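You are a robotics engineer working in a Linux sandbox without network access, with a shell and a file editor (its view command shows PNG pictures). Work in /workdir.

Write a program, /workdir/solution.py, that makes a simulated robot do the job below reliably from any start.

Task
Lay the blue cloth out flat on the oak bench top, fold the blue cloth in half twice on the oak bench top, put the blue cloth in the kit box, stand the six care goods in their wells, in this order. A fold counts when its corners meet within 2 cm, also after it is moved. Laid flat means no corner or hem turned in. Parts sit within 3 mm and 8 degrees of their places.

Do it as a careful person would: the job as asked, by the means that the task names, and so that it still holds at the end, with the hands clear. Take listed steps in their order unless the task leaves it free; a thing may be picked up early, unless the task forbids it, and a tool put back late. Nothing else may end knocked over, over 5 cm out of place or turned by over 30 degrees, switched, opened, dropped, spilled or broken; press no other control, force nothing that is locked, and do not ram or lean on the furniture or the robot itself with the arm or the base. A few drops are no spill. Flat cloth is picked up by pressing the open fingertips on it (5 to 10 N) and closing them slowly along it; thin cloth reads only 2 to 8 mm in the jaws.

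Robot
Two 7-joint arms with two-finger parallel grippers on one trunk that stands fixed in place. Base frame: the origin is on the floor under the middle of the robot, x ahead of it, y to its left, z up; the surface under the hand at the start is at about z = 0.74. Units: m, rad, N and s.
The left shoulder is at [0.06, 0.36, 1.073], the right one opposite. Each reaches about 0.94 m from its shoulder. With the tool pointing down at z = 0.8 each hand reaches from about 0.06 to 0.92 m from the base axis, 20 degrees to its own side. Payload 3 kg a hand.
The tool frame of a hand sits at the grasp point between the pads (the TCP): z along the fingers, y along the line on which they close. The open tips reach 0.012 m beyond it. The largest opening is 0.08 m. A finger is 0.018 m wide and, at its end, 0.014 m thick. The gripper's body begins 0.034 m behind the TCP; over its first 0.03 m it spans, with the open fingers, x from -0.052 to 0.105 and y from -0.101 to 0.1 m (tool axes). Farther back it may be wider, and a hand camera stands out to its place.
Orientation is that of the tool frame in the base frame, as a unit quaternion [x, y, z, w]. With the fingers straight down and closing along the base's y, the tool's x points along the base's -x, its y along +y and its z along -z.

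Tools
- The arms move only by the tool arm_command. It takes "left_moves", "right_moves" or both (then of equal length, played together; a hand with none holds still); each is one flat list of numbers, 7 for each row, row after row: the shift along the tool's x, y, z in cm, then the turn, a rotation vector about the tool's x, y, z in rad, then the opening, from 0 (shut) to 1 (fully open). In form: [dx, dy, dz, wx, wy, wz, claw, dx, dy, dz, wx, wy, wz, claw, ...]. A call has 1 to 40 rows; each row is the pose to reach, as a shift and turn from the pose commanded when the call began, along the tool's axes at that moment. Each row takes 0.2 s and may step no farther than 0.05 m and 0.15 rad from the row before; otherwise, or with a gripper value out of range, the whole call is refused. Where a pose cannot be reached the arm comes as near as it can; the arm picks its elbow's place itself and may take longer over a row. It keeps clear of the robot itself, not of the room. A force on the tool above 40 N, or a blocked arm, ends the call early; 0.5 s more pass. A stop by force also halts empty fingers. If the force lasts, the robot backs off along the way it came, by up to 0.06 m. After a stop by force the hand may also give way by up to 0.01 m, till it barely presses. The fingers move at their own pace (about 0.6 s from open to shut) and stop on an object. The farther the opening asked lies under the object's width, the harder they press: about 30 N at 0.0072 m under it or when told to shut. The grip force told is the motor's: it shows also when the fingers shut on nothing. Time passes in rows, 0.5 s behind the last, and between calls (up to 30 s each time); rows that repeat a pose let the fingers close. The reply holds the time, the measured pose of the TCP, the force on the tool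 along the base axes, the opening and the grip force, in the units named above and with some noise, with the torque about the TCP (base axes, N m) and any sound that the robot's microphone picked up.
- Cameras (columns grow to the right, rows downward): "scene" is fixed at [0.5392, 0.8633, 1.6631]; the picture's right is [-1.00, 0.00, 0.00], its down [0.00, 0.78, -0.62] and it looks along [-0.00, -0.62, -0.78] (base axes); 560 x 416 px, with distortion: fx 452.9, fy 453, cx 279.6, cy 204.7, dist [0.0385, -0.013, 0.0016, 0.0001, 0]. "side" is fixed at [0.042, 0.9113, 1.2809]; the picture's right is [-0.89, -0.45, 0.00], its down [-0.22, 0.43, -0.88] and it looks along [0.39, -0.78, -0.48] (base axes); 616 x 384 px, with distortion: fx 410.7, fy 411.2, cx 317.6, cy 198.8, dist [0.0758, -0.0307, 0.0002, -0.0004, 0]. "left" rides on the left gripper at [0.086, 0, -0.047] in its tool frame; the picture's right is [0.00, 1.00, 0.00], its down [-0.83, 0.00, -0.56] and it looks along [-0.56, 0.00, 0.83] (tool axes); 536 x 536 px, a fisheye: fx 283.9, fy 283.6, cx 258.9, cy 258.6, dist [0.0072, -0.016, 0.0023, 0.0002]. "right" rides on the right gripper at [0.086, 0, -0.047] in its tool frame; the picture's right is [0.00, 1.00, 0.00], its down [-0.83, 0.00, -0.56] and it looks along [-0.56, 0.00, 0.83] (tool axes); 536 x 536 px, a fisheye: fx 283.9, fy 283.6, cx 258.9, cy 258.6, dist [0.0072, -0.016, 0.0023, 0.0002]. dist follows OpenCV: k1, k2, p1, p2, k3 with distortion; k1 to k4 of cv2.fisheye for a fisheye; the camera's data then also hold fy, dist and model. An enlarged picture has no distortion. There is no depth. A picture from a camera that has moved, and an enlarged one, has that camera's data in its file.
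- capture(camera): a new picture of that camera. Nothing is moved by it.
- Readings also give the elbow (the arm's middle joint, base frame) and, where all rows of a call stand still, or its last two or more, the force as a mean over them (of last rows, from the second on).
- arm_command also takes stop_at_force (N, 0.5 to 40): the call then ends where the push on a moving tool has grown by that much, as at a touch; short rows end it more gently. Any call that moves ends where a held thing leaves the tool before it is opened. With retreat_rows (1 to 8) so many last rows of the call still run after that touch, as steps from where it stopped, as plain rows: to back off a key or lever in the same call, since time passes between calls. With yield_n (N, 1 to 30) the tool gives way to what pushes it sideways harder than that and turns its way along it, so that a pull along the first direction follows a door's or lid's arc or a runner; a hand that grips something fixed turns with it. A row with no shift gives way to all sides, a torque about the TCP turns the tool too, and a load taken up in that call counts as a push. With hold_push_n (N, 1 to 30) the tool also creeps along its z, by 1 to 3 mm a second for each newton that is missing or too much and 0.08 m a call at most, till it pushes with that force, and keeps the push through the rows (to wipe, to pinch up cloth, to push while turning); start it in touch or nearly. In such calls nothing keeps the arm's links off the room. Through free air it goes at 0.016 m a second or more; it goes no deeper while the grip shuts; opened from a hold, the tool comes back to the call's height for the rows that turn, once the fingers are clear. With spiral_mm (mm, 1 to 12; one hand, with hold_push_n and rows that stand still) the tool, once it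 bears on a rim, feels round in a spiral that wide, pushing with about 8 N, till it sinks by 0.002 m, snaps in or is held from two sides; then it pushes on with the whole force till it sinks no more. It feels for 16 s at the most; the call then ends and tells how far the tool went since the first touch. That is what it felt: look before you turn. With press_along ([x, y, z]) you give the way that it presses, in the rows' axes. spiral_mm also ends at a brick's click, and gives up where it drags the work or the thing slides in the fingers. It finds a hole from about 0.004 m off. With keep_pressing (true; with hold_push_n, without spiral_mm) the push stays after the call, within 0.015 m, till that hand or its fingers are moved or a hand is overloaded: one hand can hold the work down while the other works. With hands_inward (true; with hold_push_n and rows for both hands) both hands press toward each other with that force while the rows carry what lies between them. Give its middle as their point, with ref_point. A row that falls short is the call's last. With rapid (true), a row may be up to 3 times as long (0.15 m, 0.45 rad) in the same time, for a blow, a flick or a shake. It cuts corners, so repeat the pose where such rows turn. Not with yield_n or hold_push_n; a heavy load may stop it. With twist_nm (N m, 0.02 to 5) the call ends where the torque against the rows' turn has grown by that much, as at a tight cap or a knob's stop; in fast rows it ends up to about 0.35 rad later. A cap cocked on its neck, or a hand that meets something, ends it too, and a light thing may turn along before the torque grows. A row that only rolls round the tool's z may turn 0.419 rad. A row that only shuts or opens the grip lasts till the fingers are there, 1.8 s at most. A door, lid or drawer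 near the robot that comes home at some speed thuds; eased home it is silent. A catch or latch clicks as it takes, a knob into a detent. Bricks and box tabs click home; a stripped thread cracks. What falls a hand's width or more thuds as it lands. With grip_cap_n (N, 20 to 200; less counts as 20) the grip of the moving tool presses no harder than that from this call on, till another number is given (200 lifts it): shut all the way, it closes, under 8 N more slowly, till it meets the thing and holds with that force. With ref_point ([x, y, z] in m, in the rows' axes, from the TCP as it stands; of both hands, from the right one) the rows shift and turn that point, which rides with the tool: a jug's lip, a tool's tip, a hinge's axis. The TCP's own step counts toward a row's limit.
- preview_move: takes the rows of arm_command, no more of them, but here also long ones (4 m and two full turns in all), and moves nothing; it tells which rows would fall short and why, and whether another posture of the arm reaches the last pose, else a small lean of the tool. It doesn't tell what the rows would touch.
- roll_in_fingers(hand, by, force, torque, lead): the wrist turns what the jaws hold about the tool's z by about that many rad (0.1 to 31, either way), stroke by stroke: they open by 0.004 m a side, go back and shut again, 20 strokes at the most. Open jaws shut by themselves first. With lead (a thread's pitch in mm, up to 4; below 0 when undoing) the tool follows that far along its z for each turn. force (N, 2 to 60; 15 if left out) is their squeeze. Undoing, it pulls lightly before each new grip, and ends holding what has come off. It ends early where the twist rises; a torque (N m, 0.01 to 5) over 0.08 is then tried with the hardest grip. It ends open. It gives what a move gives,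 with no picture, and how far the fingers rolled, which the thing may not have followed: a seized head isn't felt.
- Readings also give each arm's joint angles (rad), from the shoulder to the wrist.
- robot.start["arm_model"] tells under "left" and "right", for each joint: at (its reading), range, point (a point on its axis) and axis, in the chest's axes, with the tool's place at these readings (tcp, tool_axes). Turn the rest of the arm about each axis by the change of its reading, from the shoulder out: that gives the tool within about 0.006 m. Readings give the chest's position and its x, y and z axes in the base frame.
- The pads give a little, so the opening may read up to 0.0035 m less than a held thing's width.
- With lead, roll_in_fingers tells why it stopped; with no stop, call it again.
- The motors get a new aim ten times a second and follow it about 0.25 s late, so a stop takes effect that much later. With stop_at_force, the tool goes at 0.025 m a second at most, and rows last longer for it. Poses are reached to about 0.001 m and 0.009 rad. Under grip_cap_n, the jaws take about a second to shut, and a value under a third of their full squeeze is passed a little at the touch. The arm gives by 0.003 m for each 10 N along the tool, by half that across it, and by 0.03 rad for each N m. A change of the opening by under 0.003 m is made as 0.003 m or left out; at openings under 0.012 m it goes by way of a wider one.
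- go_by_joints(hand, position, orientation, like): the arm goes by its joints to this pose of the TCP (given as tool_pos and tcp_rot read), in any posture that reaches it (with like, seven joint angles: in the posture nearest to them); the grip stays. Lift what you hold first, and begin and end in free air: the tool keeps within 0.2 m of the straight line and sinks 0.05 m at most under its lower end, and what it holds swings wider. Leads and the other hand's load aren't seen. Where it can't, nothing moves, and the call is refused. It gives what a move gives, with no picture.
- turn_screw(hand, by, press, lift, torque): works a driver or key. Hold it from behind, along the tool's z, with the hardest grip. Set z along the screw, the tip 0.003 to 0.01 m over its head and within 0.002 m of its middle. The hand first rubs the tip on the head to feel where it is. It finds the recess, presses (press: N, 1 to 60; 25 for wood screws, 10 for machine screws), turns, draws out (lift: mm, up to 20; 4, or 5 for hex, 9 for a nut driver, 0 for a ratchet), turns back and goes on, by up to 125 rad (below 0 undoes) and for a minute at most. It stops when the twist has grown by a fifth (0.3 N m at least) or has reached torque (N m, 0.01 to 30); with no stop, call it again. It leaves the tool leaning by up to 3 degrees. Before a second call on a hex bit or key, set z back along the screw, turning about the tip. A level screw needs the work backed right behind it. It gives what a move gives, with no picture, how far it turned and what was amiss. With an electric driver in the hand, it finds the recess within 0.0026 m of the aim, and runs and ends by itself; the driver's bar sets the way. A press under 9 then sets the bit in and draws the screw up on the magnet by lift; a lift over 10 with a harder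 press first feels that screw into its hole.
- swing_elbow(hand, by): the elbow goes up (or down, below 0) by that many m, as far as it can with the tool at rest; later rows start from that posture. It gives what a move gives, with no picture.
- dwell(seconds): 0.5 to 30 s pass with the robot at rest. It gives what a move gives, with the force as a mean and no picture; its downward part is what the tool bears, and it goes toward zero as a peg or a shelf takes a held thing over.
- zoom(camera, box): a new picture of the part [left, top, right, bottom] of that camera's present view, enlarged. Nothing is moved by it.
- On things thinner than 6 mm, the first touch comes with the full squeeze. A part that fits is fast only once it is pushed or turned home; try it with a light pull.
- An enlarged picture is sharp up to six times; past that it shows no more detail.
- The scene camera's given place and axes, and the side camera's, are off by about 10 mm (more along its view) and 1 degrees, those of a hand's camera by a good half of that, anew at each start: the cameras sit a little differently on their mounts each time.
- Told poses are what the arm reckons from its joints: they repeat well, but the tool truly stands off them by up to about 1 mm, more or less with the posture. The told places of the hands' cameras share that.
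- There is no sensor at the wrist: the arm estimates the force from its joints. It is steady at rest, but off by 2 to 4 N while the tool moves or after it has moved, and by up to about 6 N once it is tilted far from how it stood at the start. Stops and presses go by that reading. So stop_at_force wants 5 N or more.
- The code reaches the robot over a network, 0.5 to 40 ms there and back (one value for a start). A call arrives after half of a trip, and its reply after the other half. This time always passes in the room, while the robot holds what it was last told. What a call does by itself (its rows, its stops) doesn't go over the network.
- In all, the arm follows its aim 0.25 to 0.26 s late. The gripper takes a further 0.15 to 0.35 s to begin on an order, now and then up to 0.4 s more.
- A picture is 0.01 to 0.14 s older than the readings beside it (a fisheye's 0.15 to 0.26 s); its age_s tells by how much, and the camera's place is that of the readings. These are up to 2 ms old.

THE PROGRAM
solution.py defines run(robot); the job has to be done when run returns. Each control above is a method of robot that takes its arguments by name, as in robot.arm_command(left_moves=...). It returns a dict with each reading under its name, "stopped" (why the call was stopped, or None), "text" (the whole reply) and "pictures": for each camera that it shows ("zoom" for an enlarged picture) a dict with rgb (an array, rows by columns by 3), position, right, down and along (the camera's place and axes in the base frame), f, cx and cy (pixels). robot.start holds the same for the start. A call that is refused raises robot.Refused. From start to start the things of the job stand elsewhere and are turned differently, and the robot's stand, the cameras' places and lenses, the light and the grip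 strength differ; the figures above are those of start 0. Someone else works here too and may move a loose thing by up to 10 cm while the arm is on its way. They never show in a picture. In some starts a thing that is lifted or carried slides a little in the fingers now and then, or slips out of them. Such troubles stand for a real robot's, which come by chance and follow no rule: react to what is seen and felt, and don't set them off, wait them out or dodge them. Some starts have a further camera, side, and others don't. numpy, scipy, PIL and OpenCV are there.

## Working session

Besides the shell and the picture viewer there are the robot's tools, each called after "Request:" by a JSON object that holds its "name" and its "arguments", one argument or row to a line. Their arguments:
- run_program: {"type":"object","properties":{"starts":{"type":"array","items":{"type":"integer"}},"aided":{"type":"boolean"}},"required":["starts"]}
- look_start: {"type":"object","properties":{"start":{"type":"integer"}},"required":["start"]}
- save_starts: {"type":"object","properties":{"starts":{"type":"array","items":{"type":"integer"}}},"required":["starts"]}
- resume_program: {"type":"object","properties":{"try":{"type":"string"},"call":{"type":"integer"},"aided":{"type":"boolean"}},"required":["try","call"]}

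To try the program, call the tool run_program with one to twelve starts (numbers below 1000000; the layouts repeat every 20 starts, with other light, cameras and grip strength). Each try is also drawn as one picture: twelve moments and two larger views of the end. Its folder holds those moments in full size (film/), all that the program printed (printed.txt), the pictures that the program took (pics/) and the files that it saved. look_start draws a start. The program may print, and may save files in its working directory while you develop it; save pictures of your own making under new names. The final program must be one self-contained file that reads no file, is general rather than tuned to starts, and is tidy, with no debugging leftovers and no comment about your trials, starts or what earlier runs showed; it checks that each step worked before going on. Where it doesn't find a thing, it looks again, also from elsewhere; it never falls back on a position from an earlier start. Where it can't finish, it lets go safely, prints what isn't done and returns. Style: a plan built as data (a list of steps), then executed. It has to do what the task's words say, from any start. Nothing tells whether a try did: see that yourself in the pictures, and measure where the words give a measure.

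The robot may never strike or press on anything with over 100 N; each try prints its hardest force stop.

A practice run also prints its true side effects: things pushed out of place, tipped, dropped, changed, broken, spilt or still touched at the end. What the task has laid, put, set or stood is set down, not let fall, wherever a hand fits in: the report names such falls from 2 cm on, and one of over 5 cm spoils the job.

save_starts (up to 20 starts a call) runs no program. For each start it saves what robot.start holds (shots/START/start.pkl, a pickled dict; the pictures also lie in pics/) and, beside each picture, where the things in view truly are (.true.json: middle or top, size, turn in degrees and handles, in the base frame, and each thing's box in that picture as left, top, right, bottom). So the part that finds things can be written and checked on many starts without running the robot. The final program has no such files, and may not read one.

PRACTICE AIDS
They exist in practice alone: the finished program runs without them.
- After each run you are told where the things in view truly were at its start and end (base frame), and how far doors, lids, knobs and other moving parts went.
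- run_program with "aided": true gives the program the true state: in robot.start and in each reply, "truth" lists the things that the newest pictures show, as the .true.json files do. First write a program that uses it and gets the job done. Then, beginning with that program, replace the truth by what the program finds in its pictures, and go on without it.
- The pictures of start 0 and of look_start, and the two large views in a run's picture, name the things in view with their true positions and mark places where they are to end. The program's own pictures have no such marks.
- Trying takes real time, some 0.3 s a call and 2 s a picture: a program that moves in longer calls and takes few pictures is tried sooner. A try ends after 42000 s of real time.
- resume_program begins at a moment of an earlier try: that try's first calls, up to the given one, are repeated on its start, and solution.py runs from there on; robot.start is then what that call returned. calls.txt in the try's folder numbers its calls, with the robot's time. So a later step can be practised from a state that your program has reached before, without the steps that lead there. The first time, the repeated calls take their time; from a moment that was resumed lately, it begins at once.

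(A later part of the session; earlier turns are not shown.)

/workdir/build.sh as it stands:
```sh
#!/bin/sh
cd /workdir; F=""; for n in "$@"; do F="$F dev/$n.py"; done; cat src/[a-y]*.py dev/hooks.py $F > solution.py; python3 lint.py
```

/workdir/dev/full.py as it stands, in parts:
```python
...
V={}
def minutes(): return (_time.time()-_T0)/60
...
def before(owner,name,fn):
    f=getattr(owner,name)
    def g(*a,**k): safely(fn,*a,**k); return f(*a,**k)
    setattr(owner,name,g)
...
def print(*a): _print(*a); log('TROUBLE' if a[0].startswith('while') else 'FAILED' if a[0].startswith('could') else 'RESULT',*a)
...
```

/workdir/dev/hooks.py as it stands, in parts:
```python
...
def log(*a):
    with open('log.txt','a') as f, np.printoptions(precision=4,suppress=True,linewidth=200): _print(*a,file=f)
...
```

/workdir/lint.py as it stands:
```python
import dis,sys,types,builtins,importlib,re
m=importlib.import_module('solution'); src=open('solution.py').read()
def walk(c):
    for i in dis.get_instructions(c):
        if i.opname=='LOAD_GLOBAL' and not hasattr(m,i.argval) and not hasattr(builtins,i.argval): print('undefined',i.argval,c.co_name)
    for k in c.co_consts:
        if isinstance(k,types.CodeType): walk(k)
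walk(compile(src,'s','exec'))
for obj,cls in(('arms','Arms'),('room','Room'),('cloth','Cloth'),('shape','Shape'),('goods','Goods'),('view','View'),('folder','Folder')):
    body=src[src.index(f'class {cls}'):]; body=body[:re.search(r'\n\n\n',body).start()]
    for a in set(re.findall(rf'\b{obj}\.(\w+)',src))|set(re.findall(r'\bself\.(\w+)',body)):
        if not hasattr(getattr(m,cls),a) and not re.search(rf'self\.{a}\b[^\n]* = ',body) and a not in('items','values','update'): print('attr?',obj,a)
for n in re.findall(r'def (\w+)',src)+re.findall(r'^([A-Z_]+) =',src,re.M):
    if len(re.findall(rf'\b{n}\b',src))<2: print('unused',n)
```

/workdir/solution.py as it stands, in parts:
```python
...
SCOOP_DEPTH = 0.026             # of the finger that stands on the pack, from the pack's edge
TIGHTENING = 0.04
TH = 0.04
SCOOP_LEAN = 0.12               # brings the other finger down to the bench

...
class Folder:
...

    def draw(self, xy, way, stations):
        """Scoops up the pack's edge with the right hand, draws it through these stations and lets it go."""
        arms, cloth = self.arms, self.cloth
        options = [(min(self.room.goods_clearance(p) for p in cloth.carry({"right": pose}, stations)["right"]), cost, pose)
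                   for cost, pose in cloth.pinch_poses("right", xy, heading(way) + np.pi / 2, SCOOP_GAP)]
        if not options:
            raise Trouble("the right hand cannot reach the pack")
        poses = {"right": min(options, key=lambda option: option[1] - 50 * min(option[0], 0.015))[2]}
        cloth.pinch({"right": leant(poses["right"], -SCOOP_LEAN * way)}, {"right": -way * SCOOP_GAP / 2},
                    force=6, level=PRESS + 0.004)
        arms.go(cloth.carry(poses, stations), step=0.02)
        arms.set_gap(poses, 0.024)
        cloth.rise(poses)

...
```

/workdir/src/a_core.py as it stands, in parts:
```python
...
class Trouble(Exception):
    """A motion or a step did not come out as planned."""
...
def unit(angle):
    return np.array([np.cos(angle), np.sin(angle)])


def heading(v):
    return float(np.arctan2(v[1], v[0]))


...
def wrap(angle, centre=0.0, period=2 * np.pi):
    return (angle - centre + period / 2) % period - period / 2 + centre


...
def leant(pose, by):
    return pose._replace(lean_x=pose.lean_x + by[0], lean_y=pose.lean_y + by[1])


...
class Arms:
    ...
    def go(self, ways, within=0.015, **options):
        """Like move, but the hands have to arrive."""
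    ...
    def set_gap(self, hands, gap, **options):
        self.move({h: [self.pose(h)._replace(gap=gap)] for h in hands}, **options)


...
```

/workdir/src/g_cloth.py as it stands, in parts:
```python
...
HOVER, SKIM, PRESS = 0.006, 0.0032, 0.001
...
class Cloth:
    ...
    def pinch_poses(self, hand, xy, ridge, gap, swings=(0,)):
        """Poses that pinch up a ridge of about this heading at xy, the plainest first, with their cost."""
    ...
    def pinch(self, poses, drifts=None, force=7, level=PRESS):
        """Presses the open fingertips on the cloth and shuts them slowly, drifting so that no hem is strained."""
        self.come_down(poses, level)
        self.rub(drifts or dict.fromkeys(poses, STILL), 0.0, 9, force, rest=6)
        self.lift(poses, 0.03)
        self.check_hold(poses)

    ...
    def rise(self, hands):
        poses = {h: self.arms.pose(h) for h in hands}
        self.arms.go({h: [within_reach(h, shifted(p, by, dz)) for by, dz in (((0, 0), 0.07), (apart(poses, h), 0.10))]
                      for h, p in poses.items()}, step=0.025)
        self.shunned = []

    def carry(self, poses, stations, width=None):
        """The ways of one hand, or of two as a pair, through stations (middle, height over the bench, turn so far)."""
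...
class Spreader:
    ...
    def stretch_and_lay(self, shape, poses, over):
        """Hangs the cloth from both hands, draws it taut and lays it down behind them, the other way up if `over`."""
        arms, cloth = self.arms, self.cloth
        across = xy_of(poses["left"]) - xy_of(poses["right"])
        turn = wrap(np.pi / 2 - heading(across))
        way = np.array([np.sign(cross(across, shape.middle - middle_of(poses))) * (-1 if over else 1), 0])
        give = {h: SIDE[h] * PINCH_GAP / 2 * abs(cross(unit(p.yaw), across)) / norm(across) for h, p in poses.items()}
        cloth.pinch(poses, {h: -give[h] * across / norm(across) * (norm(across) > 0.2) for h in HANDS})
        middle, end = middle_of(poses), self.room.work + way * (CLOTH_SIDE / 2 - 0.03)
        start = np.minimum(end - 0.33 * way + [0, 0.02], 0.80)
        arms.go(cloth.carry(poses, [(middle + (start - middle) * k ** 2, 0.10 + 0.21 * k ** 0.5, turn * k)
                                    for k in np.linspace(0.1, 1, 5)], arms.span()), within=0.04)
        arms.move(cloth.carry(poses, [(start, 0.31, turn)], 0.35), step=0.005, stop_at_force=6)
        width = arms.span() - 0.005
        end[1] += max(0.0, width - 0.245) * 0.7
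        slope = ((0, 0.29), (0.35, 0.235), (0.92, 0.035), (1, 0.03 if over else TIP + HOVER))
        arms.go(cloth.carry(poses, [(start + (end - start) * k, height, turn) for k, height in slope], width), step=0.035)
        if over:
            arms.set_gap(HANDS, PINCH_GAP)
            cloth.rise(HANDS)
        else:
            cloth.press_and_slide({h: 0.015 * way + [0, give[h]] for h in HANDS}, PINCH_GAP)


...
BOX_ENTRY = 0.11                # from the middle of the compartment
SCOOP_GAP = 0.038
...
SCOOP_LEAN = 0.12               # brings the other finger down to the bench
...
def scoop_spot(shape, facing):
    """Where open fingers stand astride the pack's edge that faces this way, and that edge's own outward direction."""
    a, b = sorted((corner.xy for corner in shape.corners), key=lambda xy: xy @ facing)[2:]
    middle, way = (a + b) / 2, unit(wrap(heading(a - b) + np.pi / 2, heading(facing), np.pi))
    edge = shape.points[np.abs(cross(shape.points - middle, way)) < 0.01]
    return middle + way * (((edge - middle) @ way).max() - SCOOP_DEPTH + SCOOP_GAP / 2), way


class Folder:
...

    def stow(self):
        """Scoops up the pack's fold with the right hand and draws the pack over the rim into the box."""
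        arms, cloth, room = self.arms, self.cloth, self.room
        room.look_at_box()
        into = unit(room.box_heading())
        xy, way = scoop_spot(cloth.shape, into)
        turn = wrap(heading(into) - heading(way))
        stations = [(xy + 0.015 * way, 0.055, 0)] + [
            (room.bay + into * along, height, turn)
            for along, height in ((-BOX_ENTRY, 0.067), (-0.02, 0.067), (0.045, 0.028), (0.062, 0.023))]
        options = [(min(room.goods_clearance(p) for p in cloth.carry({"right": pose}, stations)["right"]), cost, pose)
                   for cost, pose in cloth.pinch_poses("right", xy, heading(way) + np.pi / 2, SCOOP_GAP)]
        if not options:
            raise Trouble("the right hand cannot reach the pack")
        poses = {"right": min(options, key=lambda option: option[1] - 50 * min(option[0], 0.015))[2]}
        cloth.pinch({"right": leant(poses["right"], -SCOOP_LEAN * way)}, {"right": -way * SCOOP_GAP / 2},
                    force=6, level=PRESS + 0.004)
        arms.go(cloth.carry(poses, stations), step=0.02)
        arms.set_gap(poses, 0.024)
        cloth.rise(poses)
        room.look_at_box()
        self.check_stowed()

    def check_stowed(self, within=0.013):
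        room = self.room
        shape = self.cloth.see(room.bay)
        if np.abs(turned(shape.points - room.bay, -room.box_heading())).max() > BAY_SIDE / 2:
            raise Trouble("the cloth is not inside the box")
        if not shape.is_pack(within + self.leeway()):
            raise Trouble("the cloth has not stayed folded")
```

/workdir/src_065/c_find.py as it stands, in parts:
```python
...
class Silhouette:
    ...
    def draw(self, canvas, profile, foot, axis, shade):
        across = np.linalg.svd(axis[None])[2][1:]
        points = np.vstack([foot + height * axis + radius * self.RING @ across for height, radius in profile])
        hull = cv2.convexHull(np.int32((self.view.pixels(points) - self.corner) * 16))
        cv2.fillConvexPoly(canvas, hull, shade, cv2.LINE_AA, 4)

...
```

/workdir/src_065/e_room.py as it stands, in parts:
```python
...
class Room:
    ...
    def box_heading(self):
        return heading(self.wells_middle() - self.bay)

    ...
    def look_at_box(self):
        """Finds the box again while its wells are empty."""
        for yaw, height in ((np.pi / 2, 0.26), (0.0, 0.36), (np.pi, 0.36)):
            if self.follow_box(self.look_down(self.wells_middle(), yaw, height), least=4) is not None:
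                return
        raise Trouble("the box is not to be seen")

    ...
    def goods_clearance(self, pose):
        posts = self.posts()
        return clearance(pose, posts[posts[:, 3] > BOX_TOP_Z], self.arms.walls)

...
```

```bash
cd /workdir; cut -c1-200 runs/076_start102/log.txt
```

```text
VARIANT grip=0.0025,rows=6
#1 snap1 right see ([[0.547, 0.034, 0.743], [0.548, 0.032, 0.741], [0.555, 0.011, 0.741], [0.548, 0.033, 0.746]], 0.26, 0.754)
DOWN [array([ 0.5037, -0.1162,  0.758 ,  0.1702])]
#2  n=17  real=12 clk=236.0 L=[0.5803, 0.5193, 0.9603, -1.5736, 0.0042, -0.0014] F=[-0.5, -1.5, -0.1] o=0.0799 g=0.0 e=0.383 q3=-0.344 R=[0.5044, -0.1162, 0.7706, 0.1766, -0.0247, 0.1204] F=[-0.9, 0.8
#3  n=5  real=18 clk=237.5 R=[0.5036, -0.1164, 0.7585, 0.1684, -0.0161, 0.1191] F=[0.1, 0.7, 0.6] o=0.0377 g=0.1 e=-0.2751 q3=0.157
#4  n=14 {'hold_push_n': 6} real=48 clk=240.9 R=[0.5006, -0.0965, 0.7537, 0.1684, -0.0159, 0.1171] F=[-0.9, -2.1, 5.0] o=0.0041 g=6.7 e=-0.2641 q3=0.147
#5 snap2 right hold ([[0.544, 0.043, 0.743], [0.545, 0.041, 0.741], [0.553, 0.02, 0.741], [0.545, 0.042, 0.746]], 0.25, 0.755)
#6  n=3  real=62 clk=242.1 R=[0.5058, -0.1315, 0.7932, 0.1683, -0.006, -0.0005] F=[-1.0, 1.3, -1.1] o=0.0036 g=5.5 e=-0.267 q3=-0.01
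#7 snap3 right hold ([[0.553, -0.007, 0.744], [0.554, -0.007, 0.741], [0.561, -0.027, 0.741], [0.554, -0.008, 0.747]], 0.23, 0.795)
#8  n=2  real=71 clk=243.1 R=[0.5027, -0.1592, 0.8069, -0.004, 0.004, 0.004] F=[-0.8, 1.6, -0.7] o=0.0036 g=5.7 e=-0.278 q3=-0.054
#9 snap4 right hold ([[0.565, -0.052, 0.744], [0.567, -0.053, 0.741], [0.571, -0.073, 0.741], [0.566, -0.053, 0.747]], 0.21, 0.808)
#10  n=5  real=89 clk=244.7 R=[0.5041, -0.2486, 0.8076, 0.002, -0.002, -0.004] F=[0.8, 1.8, -0.6] o=0.0036 g=5.6 e=-0.31 q3=-0.08
#11 snap5 right hold ([[0.572, -0.134, 0.744], [0.573, -0.137, 0.741], [0.573, -0.147, 0.746], [0.573, -0.134, 0.748]], 0.22, 0.809)
#12  n=4  real=112 clk=246.1 R=[0.5029, -0.3137, 0.7677, 0.004, 0.004, -0.002] F=[-0.5, 1.0, -0.6] o=0.0036 g=5.7 e=-0.328 q3=-0.059
#13 snap6 right hold ([[0.57, -0.186, 0.749], [0.571, -0.186, 0.747], [0.57, -0.195, 0.745], [0.569, -0.186, 0.752]], 0.25, 0.769)
#14  n=1  real=126 clk=247.0 R=[0.503, -0.3309, 0.7632, -0.004, -0.006, 0.006] F=[-0.5, 0.3, 1.2] o=0.0038 g=6.2 e=-0.3381 q3=-0.044
#15 snap7 right hold ([[0.57, -0.202, 0.749], [0.571, -0.202, 0.747], [0.57, -0.211, 0.745], [0.569, -0.202, 0.752]], 0.25, 0.765)
#16  n=1  real=144 clk=248.6 R=[0.5026, -0.3309, 0.7632, -0.004, -0.004, 0.004] F=[-0.4, -0.2, -0.5] o=0.0238 g=0.0 e=-0.3369 q3=-0.047
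#17  n=5  real=151 clk=250.1 R=[0.5026, -0.3312, 0.8635, -0.004, -0.004, 0.004] F=[-0.2, 0.8, -1.2] o=0.0238 g=0.1 e=-0.3492 q3=-0.103
#18  n=16  real=158 clk=253.8 L=[0.5798, 0.5204, 0.9603, -1.5722, -0.0057, -0.0028] F=[-0.8, -0.8, -0.4] o=0.0799 g=0.0 e=0.383 q3=-0.344 R=[0.5019, -0.191, 1.0398, 1.5766, -0.0001, -0.4522] F=[0.5, -
#19 snap8 right see ([[0.57, -0.202, 0.749], [0.571, -0.202, 0.747], [0.57, -0.211, 0.745], [0.569, -0.202, 0.752]], 0.27, 0.758)
SHAPE 0 area 0.273 frame [149 152] miss 5 | open 0.27 top 0.758 [ 2  9 11  3  9  5] [[0, 2], [1, 2], [0, -7], [-1, 2]]
```

```bash
cd /workdir && python3 - <<'E'
p='src/g_cloth.py'; s=open(p).read()
a=s.index('    def draw(self, xy'); b=s.index('    def check_stowed(')
s=s[:a]+'''    def stow(self):
        """Scoops up the pack's fold with the right hand and draws the pack over the rim into the box."""
        arms, cloth, room = self.arms, self.cloth, self.room
        room.look_at_box()
        into = unit(room.box_heading())
        xy, way = scoop_spot(cloth.shape, into)
        turn = wrap(heading(into) - heading(way))
        stations = [(xy + 0.015 * way, 0.055, 0)] + [
            (room.bay + into * along, height, turn)
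            for along, height in ((-BOX_ENTRY, 0.067), (-0.02, 0.067), (0.045, 0.028), (0.064, 0.023))]
        options = [(min(room.goods_clearance(p) for p in cloth.carry({"right": pose}, stations)["right"]), cost, pose)
                   for cost, pose in cloth.pinch_poses("right", xy, heading(way) + np.pi / 2, SCOOP_GAP)]
        if not options:
            raise Trouble("the right hand cannot reach the pack")
        poses = {"right": min(options, key=lambda option: option[1] - 50 * min(option[0], 0.015))[2]}
        cloth.pinch({"right": leant(poses["right"], -SCOOP_LEAN * way)}, {"right": -way * SCOOP_GAP / 2},
                    force=6, level=PRESS + 0.004)
        arms.go(cloth.carry(poses, stations), step=0.02)
        arms.set_gap(poses, 0.024)
        cloth.rise(poses)
        room.look_at_box()
        self.check_stowed()

'''.replace('0.064','0.062')+s[b:]
s=s.replace('''TIGHTENING = 0.04
TH = 0.04
''','')
open(p,'w').write(s)
import glob,re,collections
C=collections.Counter()
for f in sorted(glob.glob('runs/06[1-5]_start*/log.txt')):
    L=open(f).read().split('\n')
    for k,l in enumerate(L):
        m=re.match(r"#(\d+)  n=17 \{'hold_push_n': 7\}",l)
        if m:
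            nx=[x for x in L[k+1:k+14] if x.startswith('#')][:4]
            R=[re.findall(r' o=([\d.-]+) g=([\d.-]+)',x) for x in nx]
            if len(R)==4 and all(len(r)==2 for r in R) and 'stop_at_force' in nx[2]:
                for h in (0,1):
                    if float(R[0][h][0])>.0007: C[float(R[0][h][1])<20,float(R[3][h][0])<.0007]+=1
                    if float(R[0][h][1])<20: print(f[5:18],m.group(1),[r[h] for r in R],'STOP' in nx[2])
print(C)
E
```

```text
061_start80/l 274 [('0.0053', '6.8'), ('0.0053', '6.4'), ('0.0053', '6.3'), ('0.0053', '7.1')] True
061_start81/l 67 [('0.0038', '12.0'), ('0.0036', '12.5'), ('0.0038', '12.2'), ('0.004', '12.3')] True
061_start81/l 94 [('0.0032', '2.1'), ('0.002', '44.7'), ('0.002', '45.1'), ('0.002', '45.3')] True
061_start81/l 253 [('0.0036', '13.7'), ('0.0036', '13.6'), ('0.0032', '12.2'), ('0.0032', '11.9')] True
061_start82/l 288 [('0.0041', '4.6'), ('0.0041', '4.8'), ('0.0041', '4.8'), ('0.0048', '7.2')] True
061_start83/l 178 [('0.0027', '11.9'), ('0.0027', '11.5'), ('0.0027', '11.8'), ('0.0027', '12.1')] True
061_start83/l 178 [('0.0029', '10.3'), ('0.0029', '9.7'), ('0.0029', '9.9'), ('0.0029', '10.1')] True
061_start83/l 218 [('0.0038', '4.9'), ('0.0038', '4.9'), ('0.0038', '4.9'), ('0.0038', '4.7')] True
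061_start84/l 64 [('0.0034', '11.4'), ('0.0034', '12.0'), ('0.0034', '12.0'), ('0.0034', '12.0')] False
061_start84/l 205 [('0.0071', '5.1'), ('0.0071', '4.7'), ('0.0034', '36.6'), ('0.0034', '36.2')] True
061_start85/l 70 [('0.0054', '3.5'), ('0.0054', '3.5'), ('0.0054', '3.2'), ('0.0054', '2.3')] False
061_start85/l 123 [('0.0025', '9.9'), ('0.0025', '9.9'), ('0.0022', '25.9'), ('0.0022', '26.5')] True
061_start86/l 44 [('0.0022', '3.0'), ('0.0022', '3.7'), ('0.0022', '3.2'), ('0.0022', '3.2')] True
061_start86/l 57 [('0.0025', '4.2'), ('0.0025', '3.7'), ('0.0025', '3.9'), ('0.0022', '4.0')] True
061_start90/l 244 [('0.0029', '11.5'), ('0.0027', '11.9'), ('0.0027', '11.6'), ('0.0027', '11.8')] True
061_start90/l 285 [('0.0021', '5.6'), ('0.0021', '6.1'), ('0.0021', '5.9'), ('0.0021', '5.8')] True
061_start92/l 238 [('0.0031', '5.2'), ('0.0031', '5.2'), ('0.0031', '5.5'), ('0.0047', '8.1')] True
061_start92/l 266 [('0.0047', '5.6'), ('0.0047', '5.7'), ('0.0036', '21.9'), ('0.0034', '21.7')] True
061_start92/l 292 [('0.0026', '4.9'), ('0.0026', '4.2'), ('0.0026', '4.7'), ('0.0026', '5.0')] True
061_start92/l 325 [('0.0081', '15.5'), ('0.0081', '14.8'), ('0.0083', '15.6'), ('0.0083', '15.5')] True
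061_start92/l 355 [('0.0021', '2.5'), ('0.0021', '2.9'), ('0.0008', '0.1'), ('0.0008', '0.1')] True
061_start92/l 368 [('0.0029', '5.8'), ('0.0029', '5.1'), ('0.0031', '6.2'), ('0.0031', '6.2')] True
065_start100/ 193 [('0.0024', '9.1'), ('0.0024', '8.8'), ('0.0024', '9.0'), ('0.0024', '9.1')] True
065_start101/ 80 [('0.0022', '10.5'), ('0.0022', '10.2'), ('0.0022', '10.6'), ('0.0022', '10.7')] True
065_start101/ 80 [('0.0022', '5.2'), ('0.0022', '5.4'), ('0.0022', '5.4'), ('0.0022', '5.2')] True
065_start103/ 57 [('0.0078', '7.7'), ('0.0022', '23.8'), ('0.0022', '24.1'), ('0.0022', '24.1')] True
065_start103/ 133 [('0.0022', '18.7'), ('0.0022', '18.5'), ('0.0022', '18.0'), ('0.0022', '18.3')] True
065_start103/ 316 [('0.0022', '7.5'), ('0.0022', '6.7'), ('0.0022', '7.2'), ('0.0022', '7.4')] True
065_start105/ 86 [('0.0029', '4.6'), ('0.0026', '4.9'), ('0.0029', '5.0'), ('0.0029', '5.3')] False
065_start105/ 169 [('0.001', '0.1'), ('0.001', '0.0'), ('0.001', '0.1'), ('0.001', '0.1')] False
065_start105/ 182 [('0.0035', '9.3'), ('0.0035', '9.1'), ('0.0035', '9.6'), ('0.0035', '9.6')] True
065_start105/ 244 [('0.0026', '6.1'), ('0.0026', '6.0'), ('0.0026', '6.1'), ('0.0026', '6.6')] True
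065_start108/ 169 [('0.0025', '8.2'), ('0.0025', '8.7'), ('0.0025', '8.6'), ('0.0025', '8.4')] True
065_start112/ 116 [('0.0027', '8.5'), ('0.0027', '9.1'), ('0.0027', '8.4'), ('0.0027', '10.0')] True
065_start112/ 312 [('0.0024', '3.4'), ('0.0024', '3.4'), ('0.0024', '3.8'), ('0.0024', '3.6')] True
065_start113/ 84 [('0.0022', '9.7'), ('0.0022', '9.7'), ('0.0022', '9.9'), ('0.0022', '9.5')] True
065_start113/ 97 [('0.0017', '12.3'), ('0.0017', '11.6'), ('0.0017', '12.2'), ('0.0017', '11.6')] True
065_start117/ 184 [('0.0036', '3.3'), ('0.0035', '3.5'), ('0.0', '22.0'), ('0.0', '22.0')] True
065_start119/ 54 [('0.0024', '3.3'), ('0.0024', '3.8'), ('0.0024', '3.3'), ('0.0024', '3.3')] True
065_start119/ 119 [('0.0032', '3.7'), ('0.0032', '3.8'), ('0.0', '20.5'), ('0.0', '20.4')] True
065_start119/ 146 [('0.0041', '6.6'), ('0.0041', '5.6'), ('0.0043', '7.1'), ('0.0035', '25.8')] True
065_start119/ 159 [('0.0032', '3.2'), ('0.0032', '2.6'), ('0.0022', '25.8'), ('0.0022', '25.9')] True
Counter({(False, False): 429, (True, False): 40, (True, True): 2, (False, True): 1})
```

```bash
cd /workdir && cat >> dev/full.py <<'E'
def _late2(*a):
    if minutes()>V.get('limit',85)+12: raise Late
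before(Goods,'stand_in_well',_late2)
E
./build.sh res full; for i in $(seq 12); do echo "limit=85"; done > queue.txt
```

```text
attr? room min
attr? goods get
unused start_id
unused thing
unused rebuild
```

Request:
{"name": "run_program", "arguments": {
  "starts": [120,122,124,126,127,129,130,132,134,135,136,138],
  "aided": true
}}

```text
start 120: the program ran to its end; ended at 778 s after 335 calls; force stops 0; side effects: none; picture: runs/077_start120/film.png
truly, at the start (base frame, m): blue cloth middle [0.616, 0.327, 0.76], its own corners [[0.531, 0.369, 0.746], [0.606, 0.312, 0.741], [0.586, 0.267, 0.743], [0.659, 0.414, 0.741]], 24% lying open; oak bench top top [0.69, -0.04, 0.74], turned -90.0 degrees; kit box top [0.6, -0.218, 0.744], turned -90.0 degrees; teal wash bottle middle [0.465, -0.134, 0.775], turned -50.0 degrees; yellow wax stick middle [0.522, -0.01, 0.768], turned 143.0 degrees; pink polish jar middle [0.406, -0.254, 0.761], turned -122.0 degrees; red dusting brush middle [0.379, -0.425, 0.768], turned 6.0 degrees; green silk reel middle [0.481, -0.507, 0.763], turned 149.0 degrees; purple pearl vial middle [0.374, -0.196, 0.765], turned 101.0 degrees; navy kit box middle [0.6, -0.27, 0.753], turned -90.0 degrees
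truly, at the end (base frame, m): blue cloth middle [0.562, 0.07, 0.743], its own corners [[0.656, -0.055, 0.741], [0.703, 0.194, 0.75], [0.447, 0.203, 0.761], [0.439, -0.056, 0.741]], 82% lying open; oak bench top top [0.69, -0.04, 0.74], turned -90.0 degrees; kit box top [0.6, -0.218, 0.744], turned -90.0 degrees; teal wash bottle middle [0.762, -0.377, 0.775], turned -80.0 degrees; yellow wax stick middle [0.603, -0.487, 0.768], turned 92.0 degrees; pink polish jar middle [0.406, -0.254, 0.761], turned -122.0 degrees; red dusting brush middle [0.379, -0.425, 0.768], turned 6.0 degrees; green silk reel middle [0.481, -0.507, 0.763], turned 149.0 degrees; purple pearl vial middle [0.374, -0.196, 0.765], turned 101.0 degrees; navy kit box middle [0.6, -0.27, 0.753], turned -90.0 degrees
while spreading the cloth: the cloth is not in the fingers
could not fold the cloth in half again: the quarters do not lie on each other

start 122: the program ran to its end; ended at 642 s after 275 calls; force stops 1, the hardest at 40 N; side effects: none; picture: runs/077_start122/film.png
truly, at the start (base frame, m): blue cloth middle [0.53, 0.279, 0.759], its own corners [[0.459, 0.334, 0.76], [0.521, 0.277, 0.74], [0.5, 0.222, 0.742], [0.576, 0.364, 0.741]], 26% lying open; oak bench top top [0.59, -0.09, 0.74], turned -90.0 degrees; kit box top [0.5, -0.268, 0.744], turned -90.0 degrees; teal wash bottle middle [0.283, -0.321, 0.775], turned 44.0 degrees; yellow wax stick middle [0.377, -0.058, 0.768], turned -34.0 degrees; pink polish jar middle [0.299, -0.205, 0.761], turned 108.0 degrees; red dusting brush middle [0.355, -0.404, 0.768], turned 11.0 degrees; green silk reel middle [0.36, -0.578, 0.763], turned 87.0 degrees; purple pearl vial middle [0.33, -0.513,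 0.765], turned -81.0 degrees; navy kit box middle [0.5, -0.32, 0.753], turned -90.0 degrees
truly, at the end (base frame, m): blue cloth middle [0.662, 0.063, 0.75], its own corners [[0.658, -0.059, 0.742], [0.674, 0.173, 0.741], [0.64, -0.024, 0.755], [0.676, -0.04, 0.752]], 21% lying open; oak bench top top [0.59, -0.09, 0.74], turned -90.0 degrees; kit box top [0.5, -0.268, 0.744], turned -90.0 degrees; teal wash bottle middle [0.283, -0.321, 0.775], turned 44.0 degrees; yellow wax stick middle [0.51, -0.541, 0.768], turned -98.0 degrees; pink polish jar middle [0.299, -0.205, 0.761], turned 108.0 degrees; red dusting brush middle [0.355, -0.404, 0.768], turned 11.0 degrees; green silk reel middle [0.36, -0.578, 0.763], turned 87.0 degrees; purple pearl vial middle [0.33, -0.513, 0.765], turned -81.0 degrees; navy kit box middle [0.5, -0.32, 0.753], turned -90.0 degrees; orange seed bead jar middle [0.87, 0.41, 0.782], turned -99.0 degrees; green seed bead jar middle [0.885, 0.32, 0.782], turned -90.0 degrees; purple seed bead jar middle [0.875, 0.23, 0.782], turned -81.0 degrees
while spreading the cloth: the cloth is not in the fingers
could not fold the cloth in half again: the left hand fell short
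while spreading the cloth: the left hand fell short
while spreading the cloth: the cloth is not in the fingers

start 124: the program ran to its end; ended at 785 s after 355 calls; force stops 0; side effects: none; picture: runs/077_start124/film.png
truly, at the start (base frame, m): blue cloth middle [0.604, 0.157, 0.759], its own corners [[0.535, 0.229, 0.755], [0.58, 0.163, 0.741], [0.575, 0.091, 0.745], [0.69, 0.21, 0.741]], 29% lying open; oak bench top top [0.74, -0.09, 0.74], turned -90.0 degrees; kit box top [0.65, -0.268, 0.744], turned -90.0 degrees; teal wash bottle middle [0.471, -0.191, 0.775], turned -63.0 degrees; yellow wax stick middle [0.48, -0.312, 0.768], turned 83.0 degrees; pink polish jar middle [0.446, -0.111, 0.761], turned -118.0 degrees; red dusting brush middle [0.457, -0.486, 0.768], turned 1.0 degrees; green silk reel middle [0.466, -0.379, 0.763], turned -96.0 degrees; purple pearl vial middle [0.526, -0.042, 0.765], turned 79.0 degrees; navy kit box middle [0.65, -0.32, 0.753], turned -90.0 degrees
truly, at the end (base frame, m): blue cloth middle [0.532, 0.086, 0.744], its own corners [[0.701, 0.002, 0.741], [0.428, -0.062, 0.741], [0.386, 0.209, 0.749], [0.634, 0.177, 0.741]], 71% lying open; oak bench top top [0.74, -0.09, 0.74], turned -90.0 degrees; kit box top [0.65, -0.268, 0.744], turned -90.0 degrees; teal wash bottle middle [0.801, -0.401, 0.775], turned -89.0 degrees; yellow wax stick middle [0.48, -0.312, 0.768], turned 83.0 degrees; pink polish jar middle [0.59, -0.541, 0.761], turned -170.0 degrees; red dusting brush middle [0.457, -0.486, 0.768], turned 1.0 degrees; green silk reel middle [0.466, -0.379, 0.763], turned -96.0 degrees; purple pearl vial middle [0.712, -0.541, 0.765], turned 30.0 degrees; navy kit box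 middle [0.65, -0.32, 0.753], turned -90.0 degrees
could not fold the cloth in half again: the quarters do not lie on each other
could not fold the cloth in half again: the quarters do not lie on each other

start 126: the program ran to its end; ended at 710 s after 305 calls; force stops 0; side effects: none; picture: runs/077_start126/film.png
truly, at the start (base frame, m): blue cloth middle [0.457, 0.238, 0.761], its own corners [[0.374, 0.268, 0.753], [0.447, 0.235, 0.741], [0.422, 0.182, 0.741], [0.501, 0.336, 0.741]], 24% lying open; oak bench top top [0.59, -0.09, 0.74], turned -90.0 degrees; kit box top [0.5, -0.268, 0.744], turned -90.0 degrees; teal wash bottle middle [0.408, -0.503, 0.775], turned -80.0 degrees; yellow wax stick middle [0.364, -0.231, 0.768], turned 68.0 degrees; pink polish jar middle [0.374, -0.119, 0.761], turned 7.0 degrees; red dusting brush middle [0.303, -0.413, 0.768], turned -24.0 degrees; green silk reel middle [0.36, -0.288, 0.763], turned 93.0 degrees; purple pearl vial middle [0.29, -0.494, 0.765], turned -11.0 degrees; navy kit box middle [0.5, -0.32, 0.753], turned -90.0 degrees
truly, at the end (base frame, m): blue cloth middle [0.593, 0.066, 0.749], its own corners [[0.684, 0.165, 0.754], [0.677, 0.149, 0.741], [0.464, 0.098, 0.741], [0.616, 0.03, 0.742]], 43% lying open; oak bench top top [0.59, -0.09, 0.74], turned -90.0 degrees; kit box top [0.5, -0.268, 0.744], turned -90.0 degrees; teal wash bottle middle [0.408, -0.503, 0.775], turned -80.0 degrees; yellow wax stick middle [0.364, -0.231, 0.768], turned 68.0 degrees; pink polish jar middle [0.52, -0.539, 0.761], turned -28.0 degrees; red dusting brush middle [0.303, -0.413, 0.768], turned -24.0 degrees; green silk reel middle [0.36, -0.288, 0.763], turned 93.0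 degrees; purple pearl vial middle [0.29, -0.494, 0.765], turned -11.0 degrees; navy kit box middle [0.5, -0.32, 0.753], turned -90.0 degrees; orange seed bead jar middle [0.87, 0.41, 0.782], turned -99.0 degrees; green seed bead jar middle [0.885, 0.32, 0.782], turned -90.0 degrees; purple seed bead jar middle [0.875, 0.23, 0.782], turned -81.0 degrees
while spreading the cloth: the cloth is not in the fingers
could not fold the cloth in half again: the quarters do not lie on each other
could not fold the cloth in half again: the quarters do not lie on each other
while spreading the cloth: the cloth is not in the fingers

start 127: the program ran to its end; ended at 816 s after 366 calls; force stops 0; side effects: none; picture: runs/077_start127/film.png
truly, at the start (base frame, m): blue cloth middle [0.534, 0.314, 0.757], its own corners [[0.43, 0.328, 0.745], [0.517, 0.303, 0.741], [0.589, 0.198, 0.742], [0.58, 0.395, 0.741]], 30% lying open; oak bench top top [0.59, -0.09, 0.74], turned -90.0 degrees; kit box top [0.5, -0.268, 0.744], turned -90.0 degrees; teal wash bottle middle [0.292, -0.108, 0.775], turned 39.0 degrees; yellow wax stick middle [0.282, -0.403, 0.768], turned 43.0 degrees; pink polish jar middle [0.32, -0.32, 0.761], turned 63.0 degrees; red dusting brush middle [0.402, -0.496, 0.768], turned 13.0 degrees; green silk reel middle [0.301, -0.252, 0.763], turned 32.0 degrees; purple pearl vial middle [0.361, -0.07, 0.765], turned -60.0 degrees; navy kit box middle [0.5, -0.32, 0.753], turned -90.0 degrees
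truly, at the end (base frame, m): blue cloth middle [0.541, 0.079, 0.743], its own corners [[0.681, 0.22, 0.741], [0.404, 0.215, 0.747], [0.399, -0.067, 0.745], [0.673, -0.048, 0.753]], 94% lying open; oak bench top top [0.59, -0.09, 0.74], turned -90.0 degrees; kit box top [0.5, -0.268, 0.744], turned -90.0 degrees; teal wash bottle middle [0.659, -0.426, 0.775], turned -14.0 degrees; yellow wax stick middle [0.282, -0.403, 0.768], turned 43.0 degrees; pink polish jar middle [0.32, -0.32, 0.761], turned 63.0 degrees; red dusting brush middle [0.402, -0.496, 0.768], turned 13.0 degrees; green silk reel middle [0.301, -0.252, 0.763], turned 32.0 degrees; purple pearl vial middle [0.511, -0.536, 0.765], turned -69.0 degrees; navy kit box middle [0.5, -0.32, 0.753], turned -90.0 degrees; orange seed bead jar middle [0.87, 0.41, 0.782], turned -99.0 degrees; green seed bead jar middle [0.885, 0.32, 0.782], turned -90.0 degrees; purple seed bead jar middle [0.875, 0.23, 0.782], turned -81.0 degrees
while spreading the cloth: the cloth is not to be seen

start 129: the program ran to its end; ended at 701 s after 299 calls; force stops 0; side effects: none; picture: runs/077_start129/film.png
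truly, at the start (base frame, m): blue cloth middle [0.584, 0.232, 0.756], its own corners [[0.508, 0.314, 0.753], [0.561, 0.233, 0.741], [0.592, 0.089, 0.741], [0.651, 0.296, 0.741]], 31% lying open; oak bench top top [0.64, -0.09, 0.74], turned -90.0 degrees; kit box top [0.55, -0.268, 0.744], turned -90.0 degrees; teal wash bottle middle [0.352, -0.225, 0.775], turned 7.0 degrees; yellow wax stick middle [0.411, -0.225, 0.768], turned 156.0 degrees; pink polish jar middle [0.434, -0.123, 0.761], turned 100.0 degrees; red dusting brush middle [0.387, -0.48, 0.768], turned -18.0 degrees; green silk reel middle [0.317, -0.292, 0.763], turned 80.0 degrees; purple pearl vial middle [0.385, -0.341, 0.765], turned 173.0 degrees; navy kit box middle [0.55, -0.32, 0.753], turned -90.0 degrees; purple seed bead jar middle [0.925, 0.23, 0.782], turned -81.0 degrees; green seed bead jar middle [0.935, 0.32, 0.782], turned -90.0 degrees; orange seed bead jar middle [0.92, 0.41, 0.782], turned -99.0 degrees
truly, at the end (base frame, m): blue cloth middle [0.647, 0.059, 0.749], its own corners [[0.559, 0.034, 0.741], [0.683, 0.226, 0.741], [0.667, 0.17, 0.742], [0.701, -0.023, 0.751]], 35% lying open; oak bench top top [0.64, -0.09, 0.74], turned -90.0 degrees; kit box top [0.55, -0.268, 0.744], turned -90.0 degrees; teal wash bottle middle [0.352, -0.225, 0.775], turned 7.0 degrees; yellow wax stick middle [0.411, -0.225, 0.768], turned 156.0 degrees; pink polish jar middle [0.486, -0.542, 0.761], turned 55.0 degrees; red dusting brush middle [0.387, -0.48, 0.768], turned -18.0 degrees; green silk reel middle [0.317, -0.292, 0.763], turned 80.0 degrees; purple pearl vial middle [0.385, -0.341, 0.765], turned 173.0 degrees; navy kit box middle [0.55, -0.32, 0.753], turned -90.0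 degrees; orange seed bead jar middle [0.92, 0.41, 0.782], turned -99.0 degrees; green seed bead jar middle [0.935, 0.32, 0.782], turned -90.0 degrees
could not fold the cloth in half again: the quarters do not lie on each other
while spreading the cloth: the cloth is not in the fingers
could not fold the cloth in half again: the quarters do not lie on each other

start 130: the program ran to its end; ended at 737 s after 338 calls; force stops 0; side effects: none; picture: runs/077_start130/film.png
truly, at the start (base frame, m): blue cloth middle [0.641, 0.133, 0.757], its own corners [[0.541, 0.146, 0.747], [0.625, 0.119, 0.741], [0.672, 0.08, 0.757], [0.672, 0.227, 0.741]], 29% lying open; oak bench top top [0.74, -0.14, 0.74], turned -90.0 degrees; kit box top [0.65, -0.318, 0.744], turned -90.0 degrees; teal wash bottle middle [0.438, -0.357, 0.775], turned -147.0 degrees; yellow wax stick middle [0.558, -0.622, 0.768], turned -147.0 degrees; pink polish jar middle [0.459, -0.272, 0.761], turned 156.0 degrees; red dusting brush middle [0.603, -0.543, 0.768], turned -23.0 degrees; green silk reel middle [0.499, -0.128, 0.763], turned 114.0 degrees; purple pearl vial middle [0.517, -0.513, 0.765], turned -130.0 degrees; navy kit box middle [0.65, -0.37, 0.753], turned -90.0 degrees
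truly, at the end (base frame, m): blue cloth middle [0.603, 0.001, 0.744], its own corners [[0.651, 0.08, 0.741], [0.634, 0.086, 0.75], [0.621, 0.092, 0.754], [0.644, 0.084, 0.746]], 26% lying open; oak bench top top [0.74, -0.14, 0.74], turned -90.0 degrees; kit box top [0.65, -0.318, 0.744], turned -90.0 degrees; teal wash bottle middle [0.438, -0.357, 0.775], turned -147.0 degrees; yellow wax stick middle [0.558, -0.622, 0.768], turned -147.0 degrees; pink polish jar middle [0.459, -0.272, 0.761], turned 156.0 degrees; red dusting brush middle [0.603, -0.543, 0.768], turned -23.0 degrees; green silk reel middle [0.7, -0.59, 0.763], turned 66.0 degrees; purple pearl vial middle [0.517, -0.513, 0.765], turned -130.0 degrees; navy kit box middle [0.65, -0.37, 0.753], turned -90.0 degrees
could not fold the cloth in half again: the quarters do not lie on each other
could not fold the cloth in half again: the quarters do not lie on each other

start 132: the program ran to its end; ended at 722 s after 315 calls; force stops 3, the hardest at 40 N; side effects: none; picture: runs/077_start132/film.png
truly, at the start (base frame, m): blue cloth middle [0.696, 0.382, 0.759], its own corners [[0.611, 0.443, 0.751], [0.672, 0.391, 0.741], [0.667, 0.324, 0.753], [0.773, 0.479, 0.741]], 32% lying open; oak bench top top [0.79, 0.01, 0.74], turned -90.0 degrees; kit box top [0.7, -0.168, 0.744], turned -90.0 degrees; teal wash bottle middle [0.643, 0.089, 0.775], turned 47.0 degrees; yellow wax stick middle [0.518, -0.219, 0.768], turned 27.0 degrees; pink polish jar middle [0.568, -0.428, 0.761], turned 144.0 degrees; red dusting brush middle [0.514, -0.387, 0.768], turned 4.0 degrees; green silk reel middle [0.552, -0.097, 0.763], turned 155.0 degrees; purple pearl vial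 middle [0.483, -0.304, 0.765], turned -70.0 degrees; navy kit box middle [0.7, -0.22, 0.753], turned -90.0 degrees
truly, at the end (base frame, m): blue cloth middle [0.693, 0.105, 0.75], its own corners [[0.731, 0.043, 0.742], [0.741, 0.215, 0.75], [0.549, 0.194, 0.75], [0.685, 0.03, 0.756]], 43% lying open; oak bench top top [0.79, 0.01, 0.74], turned -90.0 degrees; kit box top [0.7, -0.168, 0.744], turned -90.0 degrees; teal wash bottle middle [0.788, -0.465, 0.775], turned 2.0 degrees; yellow wax stick middle [0.518, -0.219, 0.768], turned 27.0 degrees; pink polish jar middle [0.568, -0.428, 0.761], turned 144.0 degrees; red dusting brush middle [0.514, -0.387, 0.768], turned 4.0 degrees; green silk reel middle [0.708, -0.444, 0.763], turned 120.0 degrees; purple pearl vial middle [0.483, -0.304, 0.765], turned -70.0 degrees; navy kit box middle [0.7, -0.22, 0.753], turned -90.0 degrees
could not fold the cloth in half again: the quarters do not lie on each other
while spreading the cloth: the cloth is not in the fingers

start 134: the program ran to its end; ended at 745 s after 305 calls; force stops 1, the hardest at 44 N; side effects: none; picture: runs/077_start134/film.png
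truly, at the start (base frame, m): blue cloth middle [0.588, 0.299, 0.759], its own corners [[0.49, 0.338, 0.746], [0.573, 0.29, 0.741], [0.641, 0.175, 0.773], [0.635, 0.4, 0.741]], 31% lying open; oak bench top top [0.69, -0.09, 0.74], turned -90.0 degrees; kit box top [0.6, -0.268, 0.744], turned -90.0 degrees; teal wash bottle middle [0.427, -0.377, 0.775], turned -166.0 degrees; yellow wax stick middle [0.442, -0.305, 0.768], turned 26.0 degrees; pink polish jar middle [0.447, -0.185, 0.761], turned -3.0 degrees; red dusting brush middle [0.449, -0.51, 0.768], turned 3.0 degrees; green silk reel middle [0.375, -0.416, 0.763], turned 30.0 degrees; purple pearl vial middle [0.505, -0.043, 0.765], turned 12.0 degrees; navy kit box middle [0.6, -0.32, 0.753], turned -90.0 degrees
truly, at the end (base frame, m): blue cloth middle [0.56, 0.064, 0.746], its own corners [[0.679, 0.193, 0.765], [0.416, 0.19, 0.744], [0.494, -0.017, 0.742], [0.696, -0.05, 0.748]], 76% lying open; oak bench top top [0.69, -0.09, 0.74], turned -90.0 degrees; kit box top [0.6, -0.268, 0.744], turned -90.0 degrees; teal wash bottle middle [0.427, -0.377, 0.775], turned -166.0 degrees; yellow wax stick middle [0.442, -0.305, 0.768], turned 26.0 degrees; pink polish jar middle [0.447, -0.185, 0.761], turned -3.0 degrees; red dusting brush middle [0.449, -0.51, 0.768], turned 3.0 degrees; green silk reel middle [0.375, -0.416, 0.763], turned 30.0 degrees; purple pearl vial middle [0.561, -0.535, 0.765], turned -42.0 degrees; navy kit box middle [0.6, -0.32, 0.753], turned -90.0 degrees
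could not fold the cloth in half again: the quarters do not lie on each other
while spreading the cloth: the cloth is not in the fingers

start 135: the program ran to its end; ended at 762 s after 352 calls; force stops 0; side effects: none; picture: runs/077_start135/film.png
truly, at the start (base frame, m): blue cloth middle [0.677, 0.316, 0.76], its own corners [[0.601, 0.383, 0.754], [0.661, 0.314, 0.742], [0.638, 0.249, 0.754], [0.753, 0.364, 0.741]], 25% lying open; oak bench top top [0.79, -0.04, 0.74], turned -90.0 degrees; kit box top [0.7, -0.218, 0.744], turned -90.0 degrees; teal wash bottle middle [0.629, -0.538, 0.775], turned 134.0 degrees; yellow wax stick middle [0.567, -0.274, 0.768], turned 173.0 degrees; pink polish jar middle [0.503, -0.189, 0.761], turned -16.0 degrees; red dusting brush middle [0.473, -0.366, 0.768], turned 14.0 degrees; green silk reel middle [0.614, -0.08, 0.763], turned 30.0 degrees; purple pearl vial middle [0.569, -0.452, 0.765], turned 172.0 degrees; navy kit box middle [0.7, -0.27, 0.753], turned -90.0 degrees
truly, at the end (base frame, m): blue cloth middle [0.567, 0.083, 0.749], its own corners [[0.52, 0.207, 0.777], [0.637, 0.194, 0.741], [0.693, -0.022, 0.741], [0.532, -0.043, 0.748]], 59% lying open; oak bench top top [0.79, -0.04, 0.74], turned -90.0 degrees; kit box top [0.7, -0.218, 0.744], turned -90.0 degrees; teal wash bottle middle [0.629, -0.538, 0.775], turned 134.0 degrees; yellow wax stick middle [0.567, -0.274, 0.768], turned 173.0 degrees; pink polish jar middle [0.503, -0.189, 0.761], turned -16.0 degrees; red dusting brush middle [0.473, -0.366, 0.768], turned 14.0 degrees; green silk reel middle [0.741, -0.488, 0.763], turned -31.0 degrees; purple pearl vial middle [0.569, -0.452, 0.765], turned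 172.0 degrees; navy kit box middle [0.7, -0.27, 0.753], turned -90.0 degrees
could not fold the cloth in half: the halves do not lie on each other
while spreading the cloth: the cloth is not in the fingers
could not fold the cloth in half: the halves do not lie on each other

start 136: the program ran to its end; ended at 725 s after 296 calls; force stops 0; side effects: none; picture: runs/077_start136/film.png
truly, at the start (base frame, m): blue cloth middle [0.58, 0.122, 0.759], its own corners [[0.49, 0.161, 0.746], [0.555, 0.113, 0.741], [0.558, 0.06, 0.741], [0.643, 0.226, 0.742]], 28% lying open; oak bench top top [0.64, -0.19, 0.74], turned -90.0 degrees; kit box top [0.55, -0.368, 0.744], turned -90.0 degrees; teal wash bottle middle [0.397, -0.269, 0.775], turned -92.0 degrees; yellow wax stick middle [0.33, -0.369, 0.768], turned 71.0 degrees; pink polish jar middle [0.39, -0.493, 0.761], turned 126.0 degrees; red dusting brush middle [0.488, -0.602, 0.768], turned -29.0 degrees; green silk reel middle [0.382, -0.63, 0.763], turned -2.0 degrees; purple pearl vial middle [0.423, -0.76, 0.765], turned -21.0 degrees; navy kit box middle [0.55, -0.42, 0.753], turned -90.0 degrees
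truly, at the end (base frame, m): blue cloth middle [0.562, 0.068, 0.744], its own corners [[0.699, 0.208, 0.745], [0.484, 0.184, 0.741], [0.422, -0.067, 0.743], [0.668, -0.047, 0.744]], 83% lying open; oak bench top top [0.64, -0.19, 0.74], turned -90.0 degrees; kit box top [0.55, -0.368, 0.744], turned -90.0 degrees; teal wash bottle middle [0.397, -0.269, 0.775], turned -92.0 degrees; yellow wax stick middle [0.33, -0.369, 0.768], turned 71.0 degrees; pink polish jar middle [0.39, -0.493, 0.761], turned 126.0 degrees; red dusting brush middle [0.488, -0.602, 0.768], turned -29.0 degrees; green silk reel middle [0.382, -0.63, 0.763], turned -2.0 degrees; purple pearl vial middle [0.423, -0.76, 0.765], turned -21.0 degrees; navy kit box middle [0.55, -0.42, 0.753], turned -90.0 degrees; orange seed bead jar middle [0.92, 0.31, 0.782], turned -99.0 degrees
could not fold the cloth in half again: the quarters do not lie on each other
while spreading the cloth: stopped on the way: stopped in row 15 (left hand): the arm was blocked (arm near the other arm); the commanded pose is now the measured one

start 138: the program ran to its end; ended at 726 s after 298 calls; force stops 0; side effects: none; picture: runs/077_start138/film.png
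truly, at the start (base frame, m): blue cloth middle [0.644, 0.336, 0.758], its own corners [[0.549, 0.361, 0.762], [0.623, 0.332, 0.741], [0.617, 0.275, 0.755], [0.681, 0.449, 0.741]], 29% lying open; oak bench top top [0.69, 0.01, 0.74], turned -90.0 degrees; kit box top [0.6, -0.168, 0.744], turned -90.0 degrees; teal wash bottle middle [0.533, -0.497, 0.775], turned 136.0 degrees; yellow wax stick middle [0.396, -0.26, 0.768], turned -74.0 degrees; pink polish jar middle [0.565, -0.009, 0.761], turned -105.0 degrees; red dusting brush middle [0.408, -0.408, 0.768], turned -8.0 degrees; green silk reel middle [0.446, -0.416, 0.763], turned 88.0 degrees; purple pearl vial middle [0.474, -0.211, 0.765], turned 117.0 degrees; navy kit box middle [0.6, -0.22, 0.753], turned -90.0 degrees; purple seed bead jar middle [0.975, 0.33, 0.782], turned -81.0 degrees
truly, at the end (base frame, m): blue cloth middle [0.571, 0.039, 0.749], its own corners [[0.611, 0.121, 0.742], [0.607, 0.124, 0.741], [0.591, 0.133, 0.741], [0.584, 0.125, 0.741]], 25% lying open; oak bench top top [0.69, 0.01, 0.74], turned -90.0 degrees; kit box top [0.6, -0.168, 0.744], turned -90.0 degrees; teal wash bottle middle [0.533, -0.497, 0.775], turned 136.0 degrees; yellow wax stick middle [0.396, -0.26, 0.768], turned -74.0 degrees; pink polish jar middle [0.64, -0.435, 0.761], turned -148.0 degrees; red dusting brush middle [0.408, -0.408, 0.768], turned -8.0 degrees; green silk reel middle [0.446, -0.416, 0.763], turned 88.0 degrees; purple pearl vial middle [0.474, -0.211, 0.765], turned 117.0 degrees; navy kit box middle [0.6, -0.22, 0.753], turned -90.0 degrees
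could not fold the cloth in half again: the quarters do not lie on each other
could not fold the cloth in half again: the quarters do not lie on each other
```

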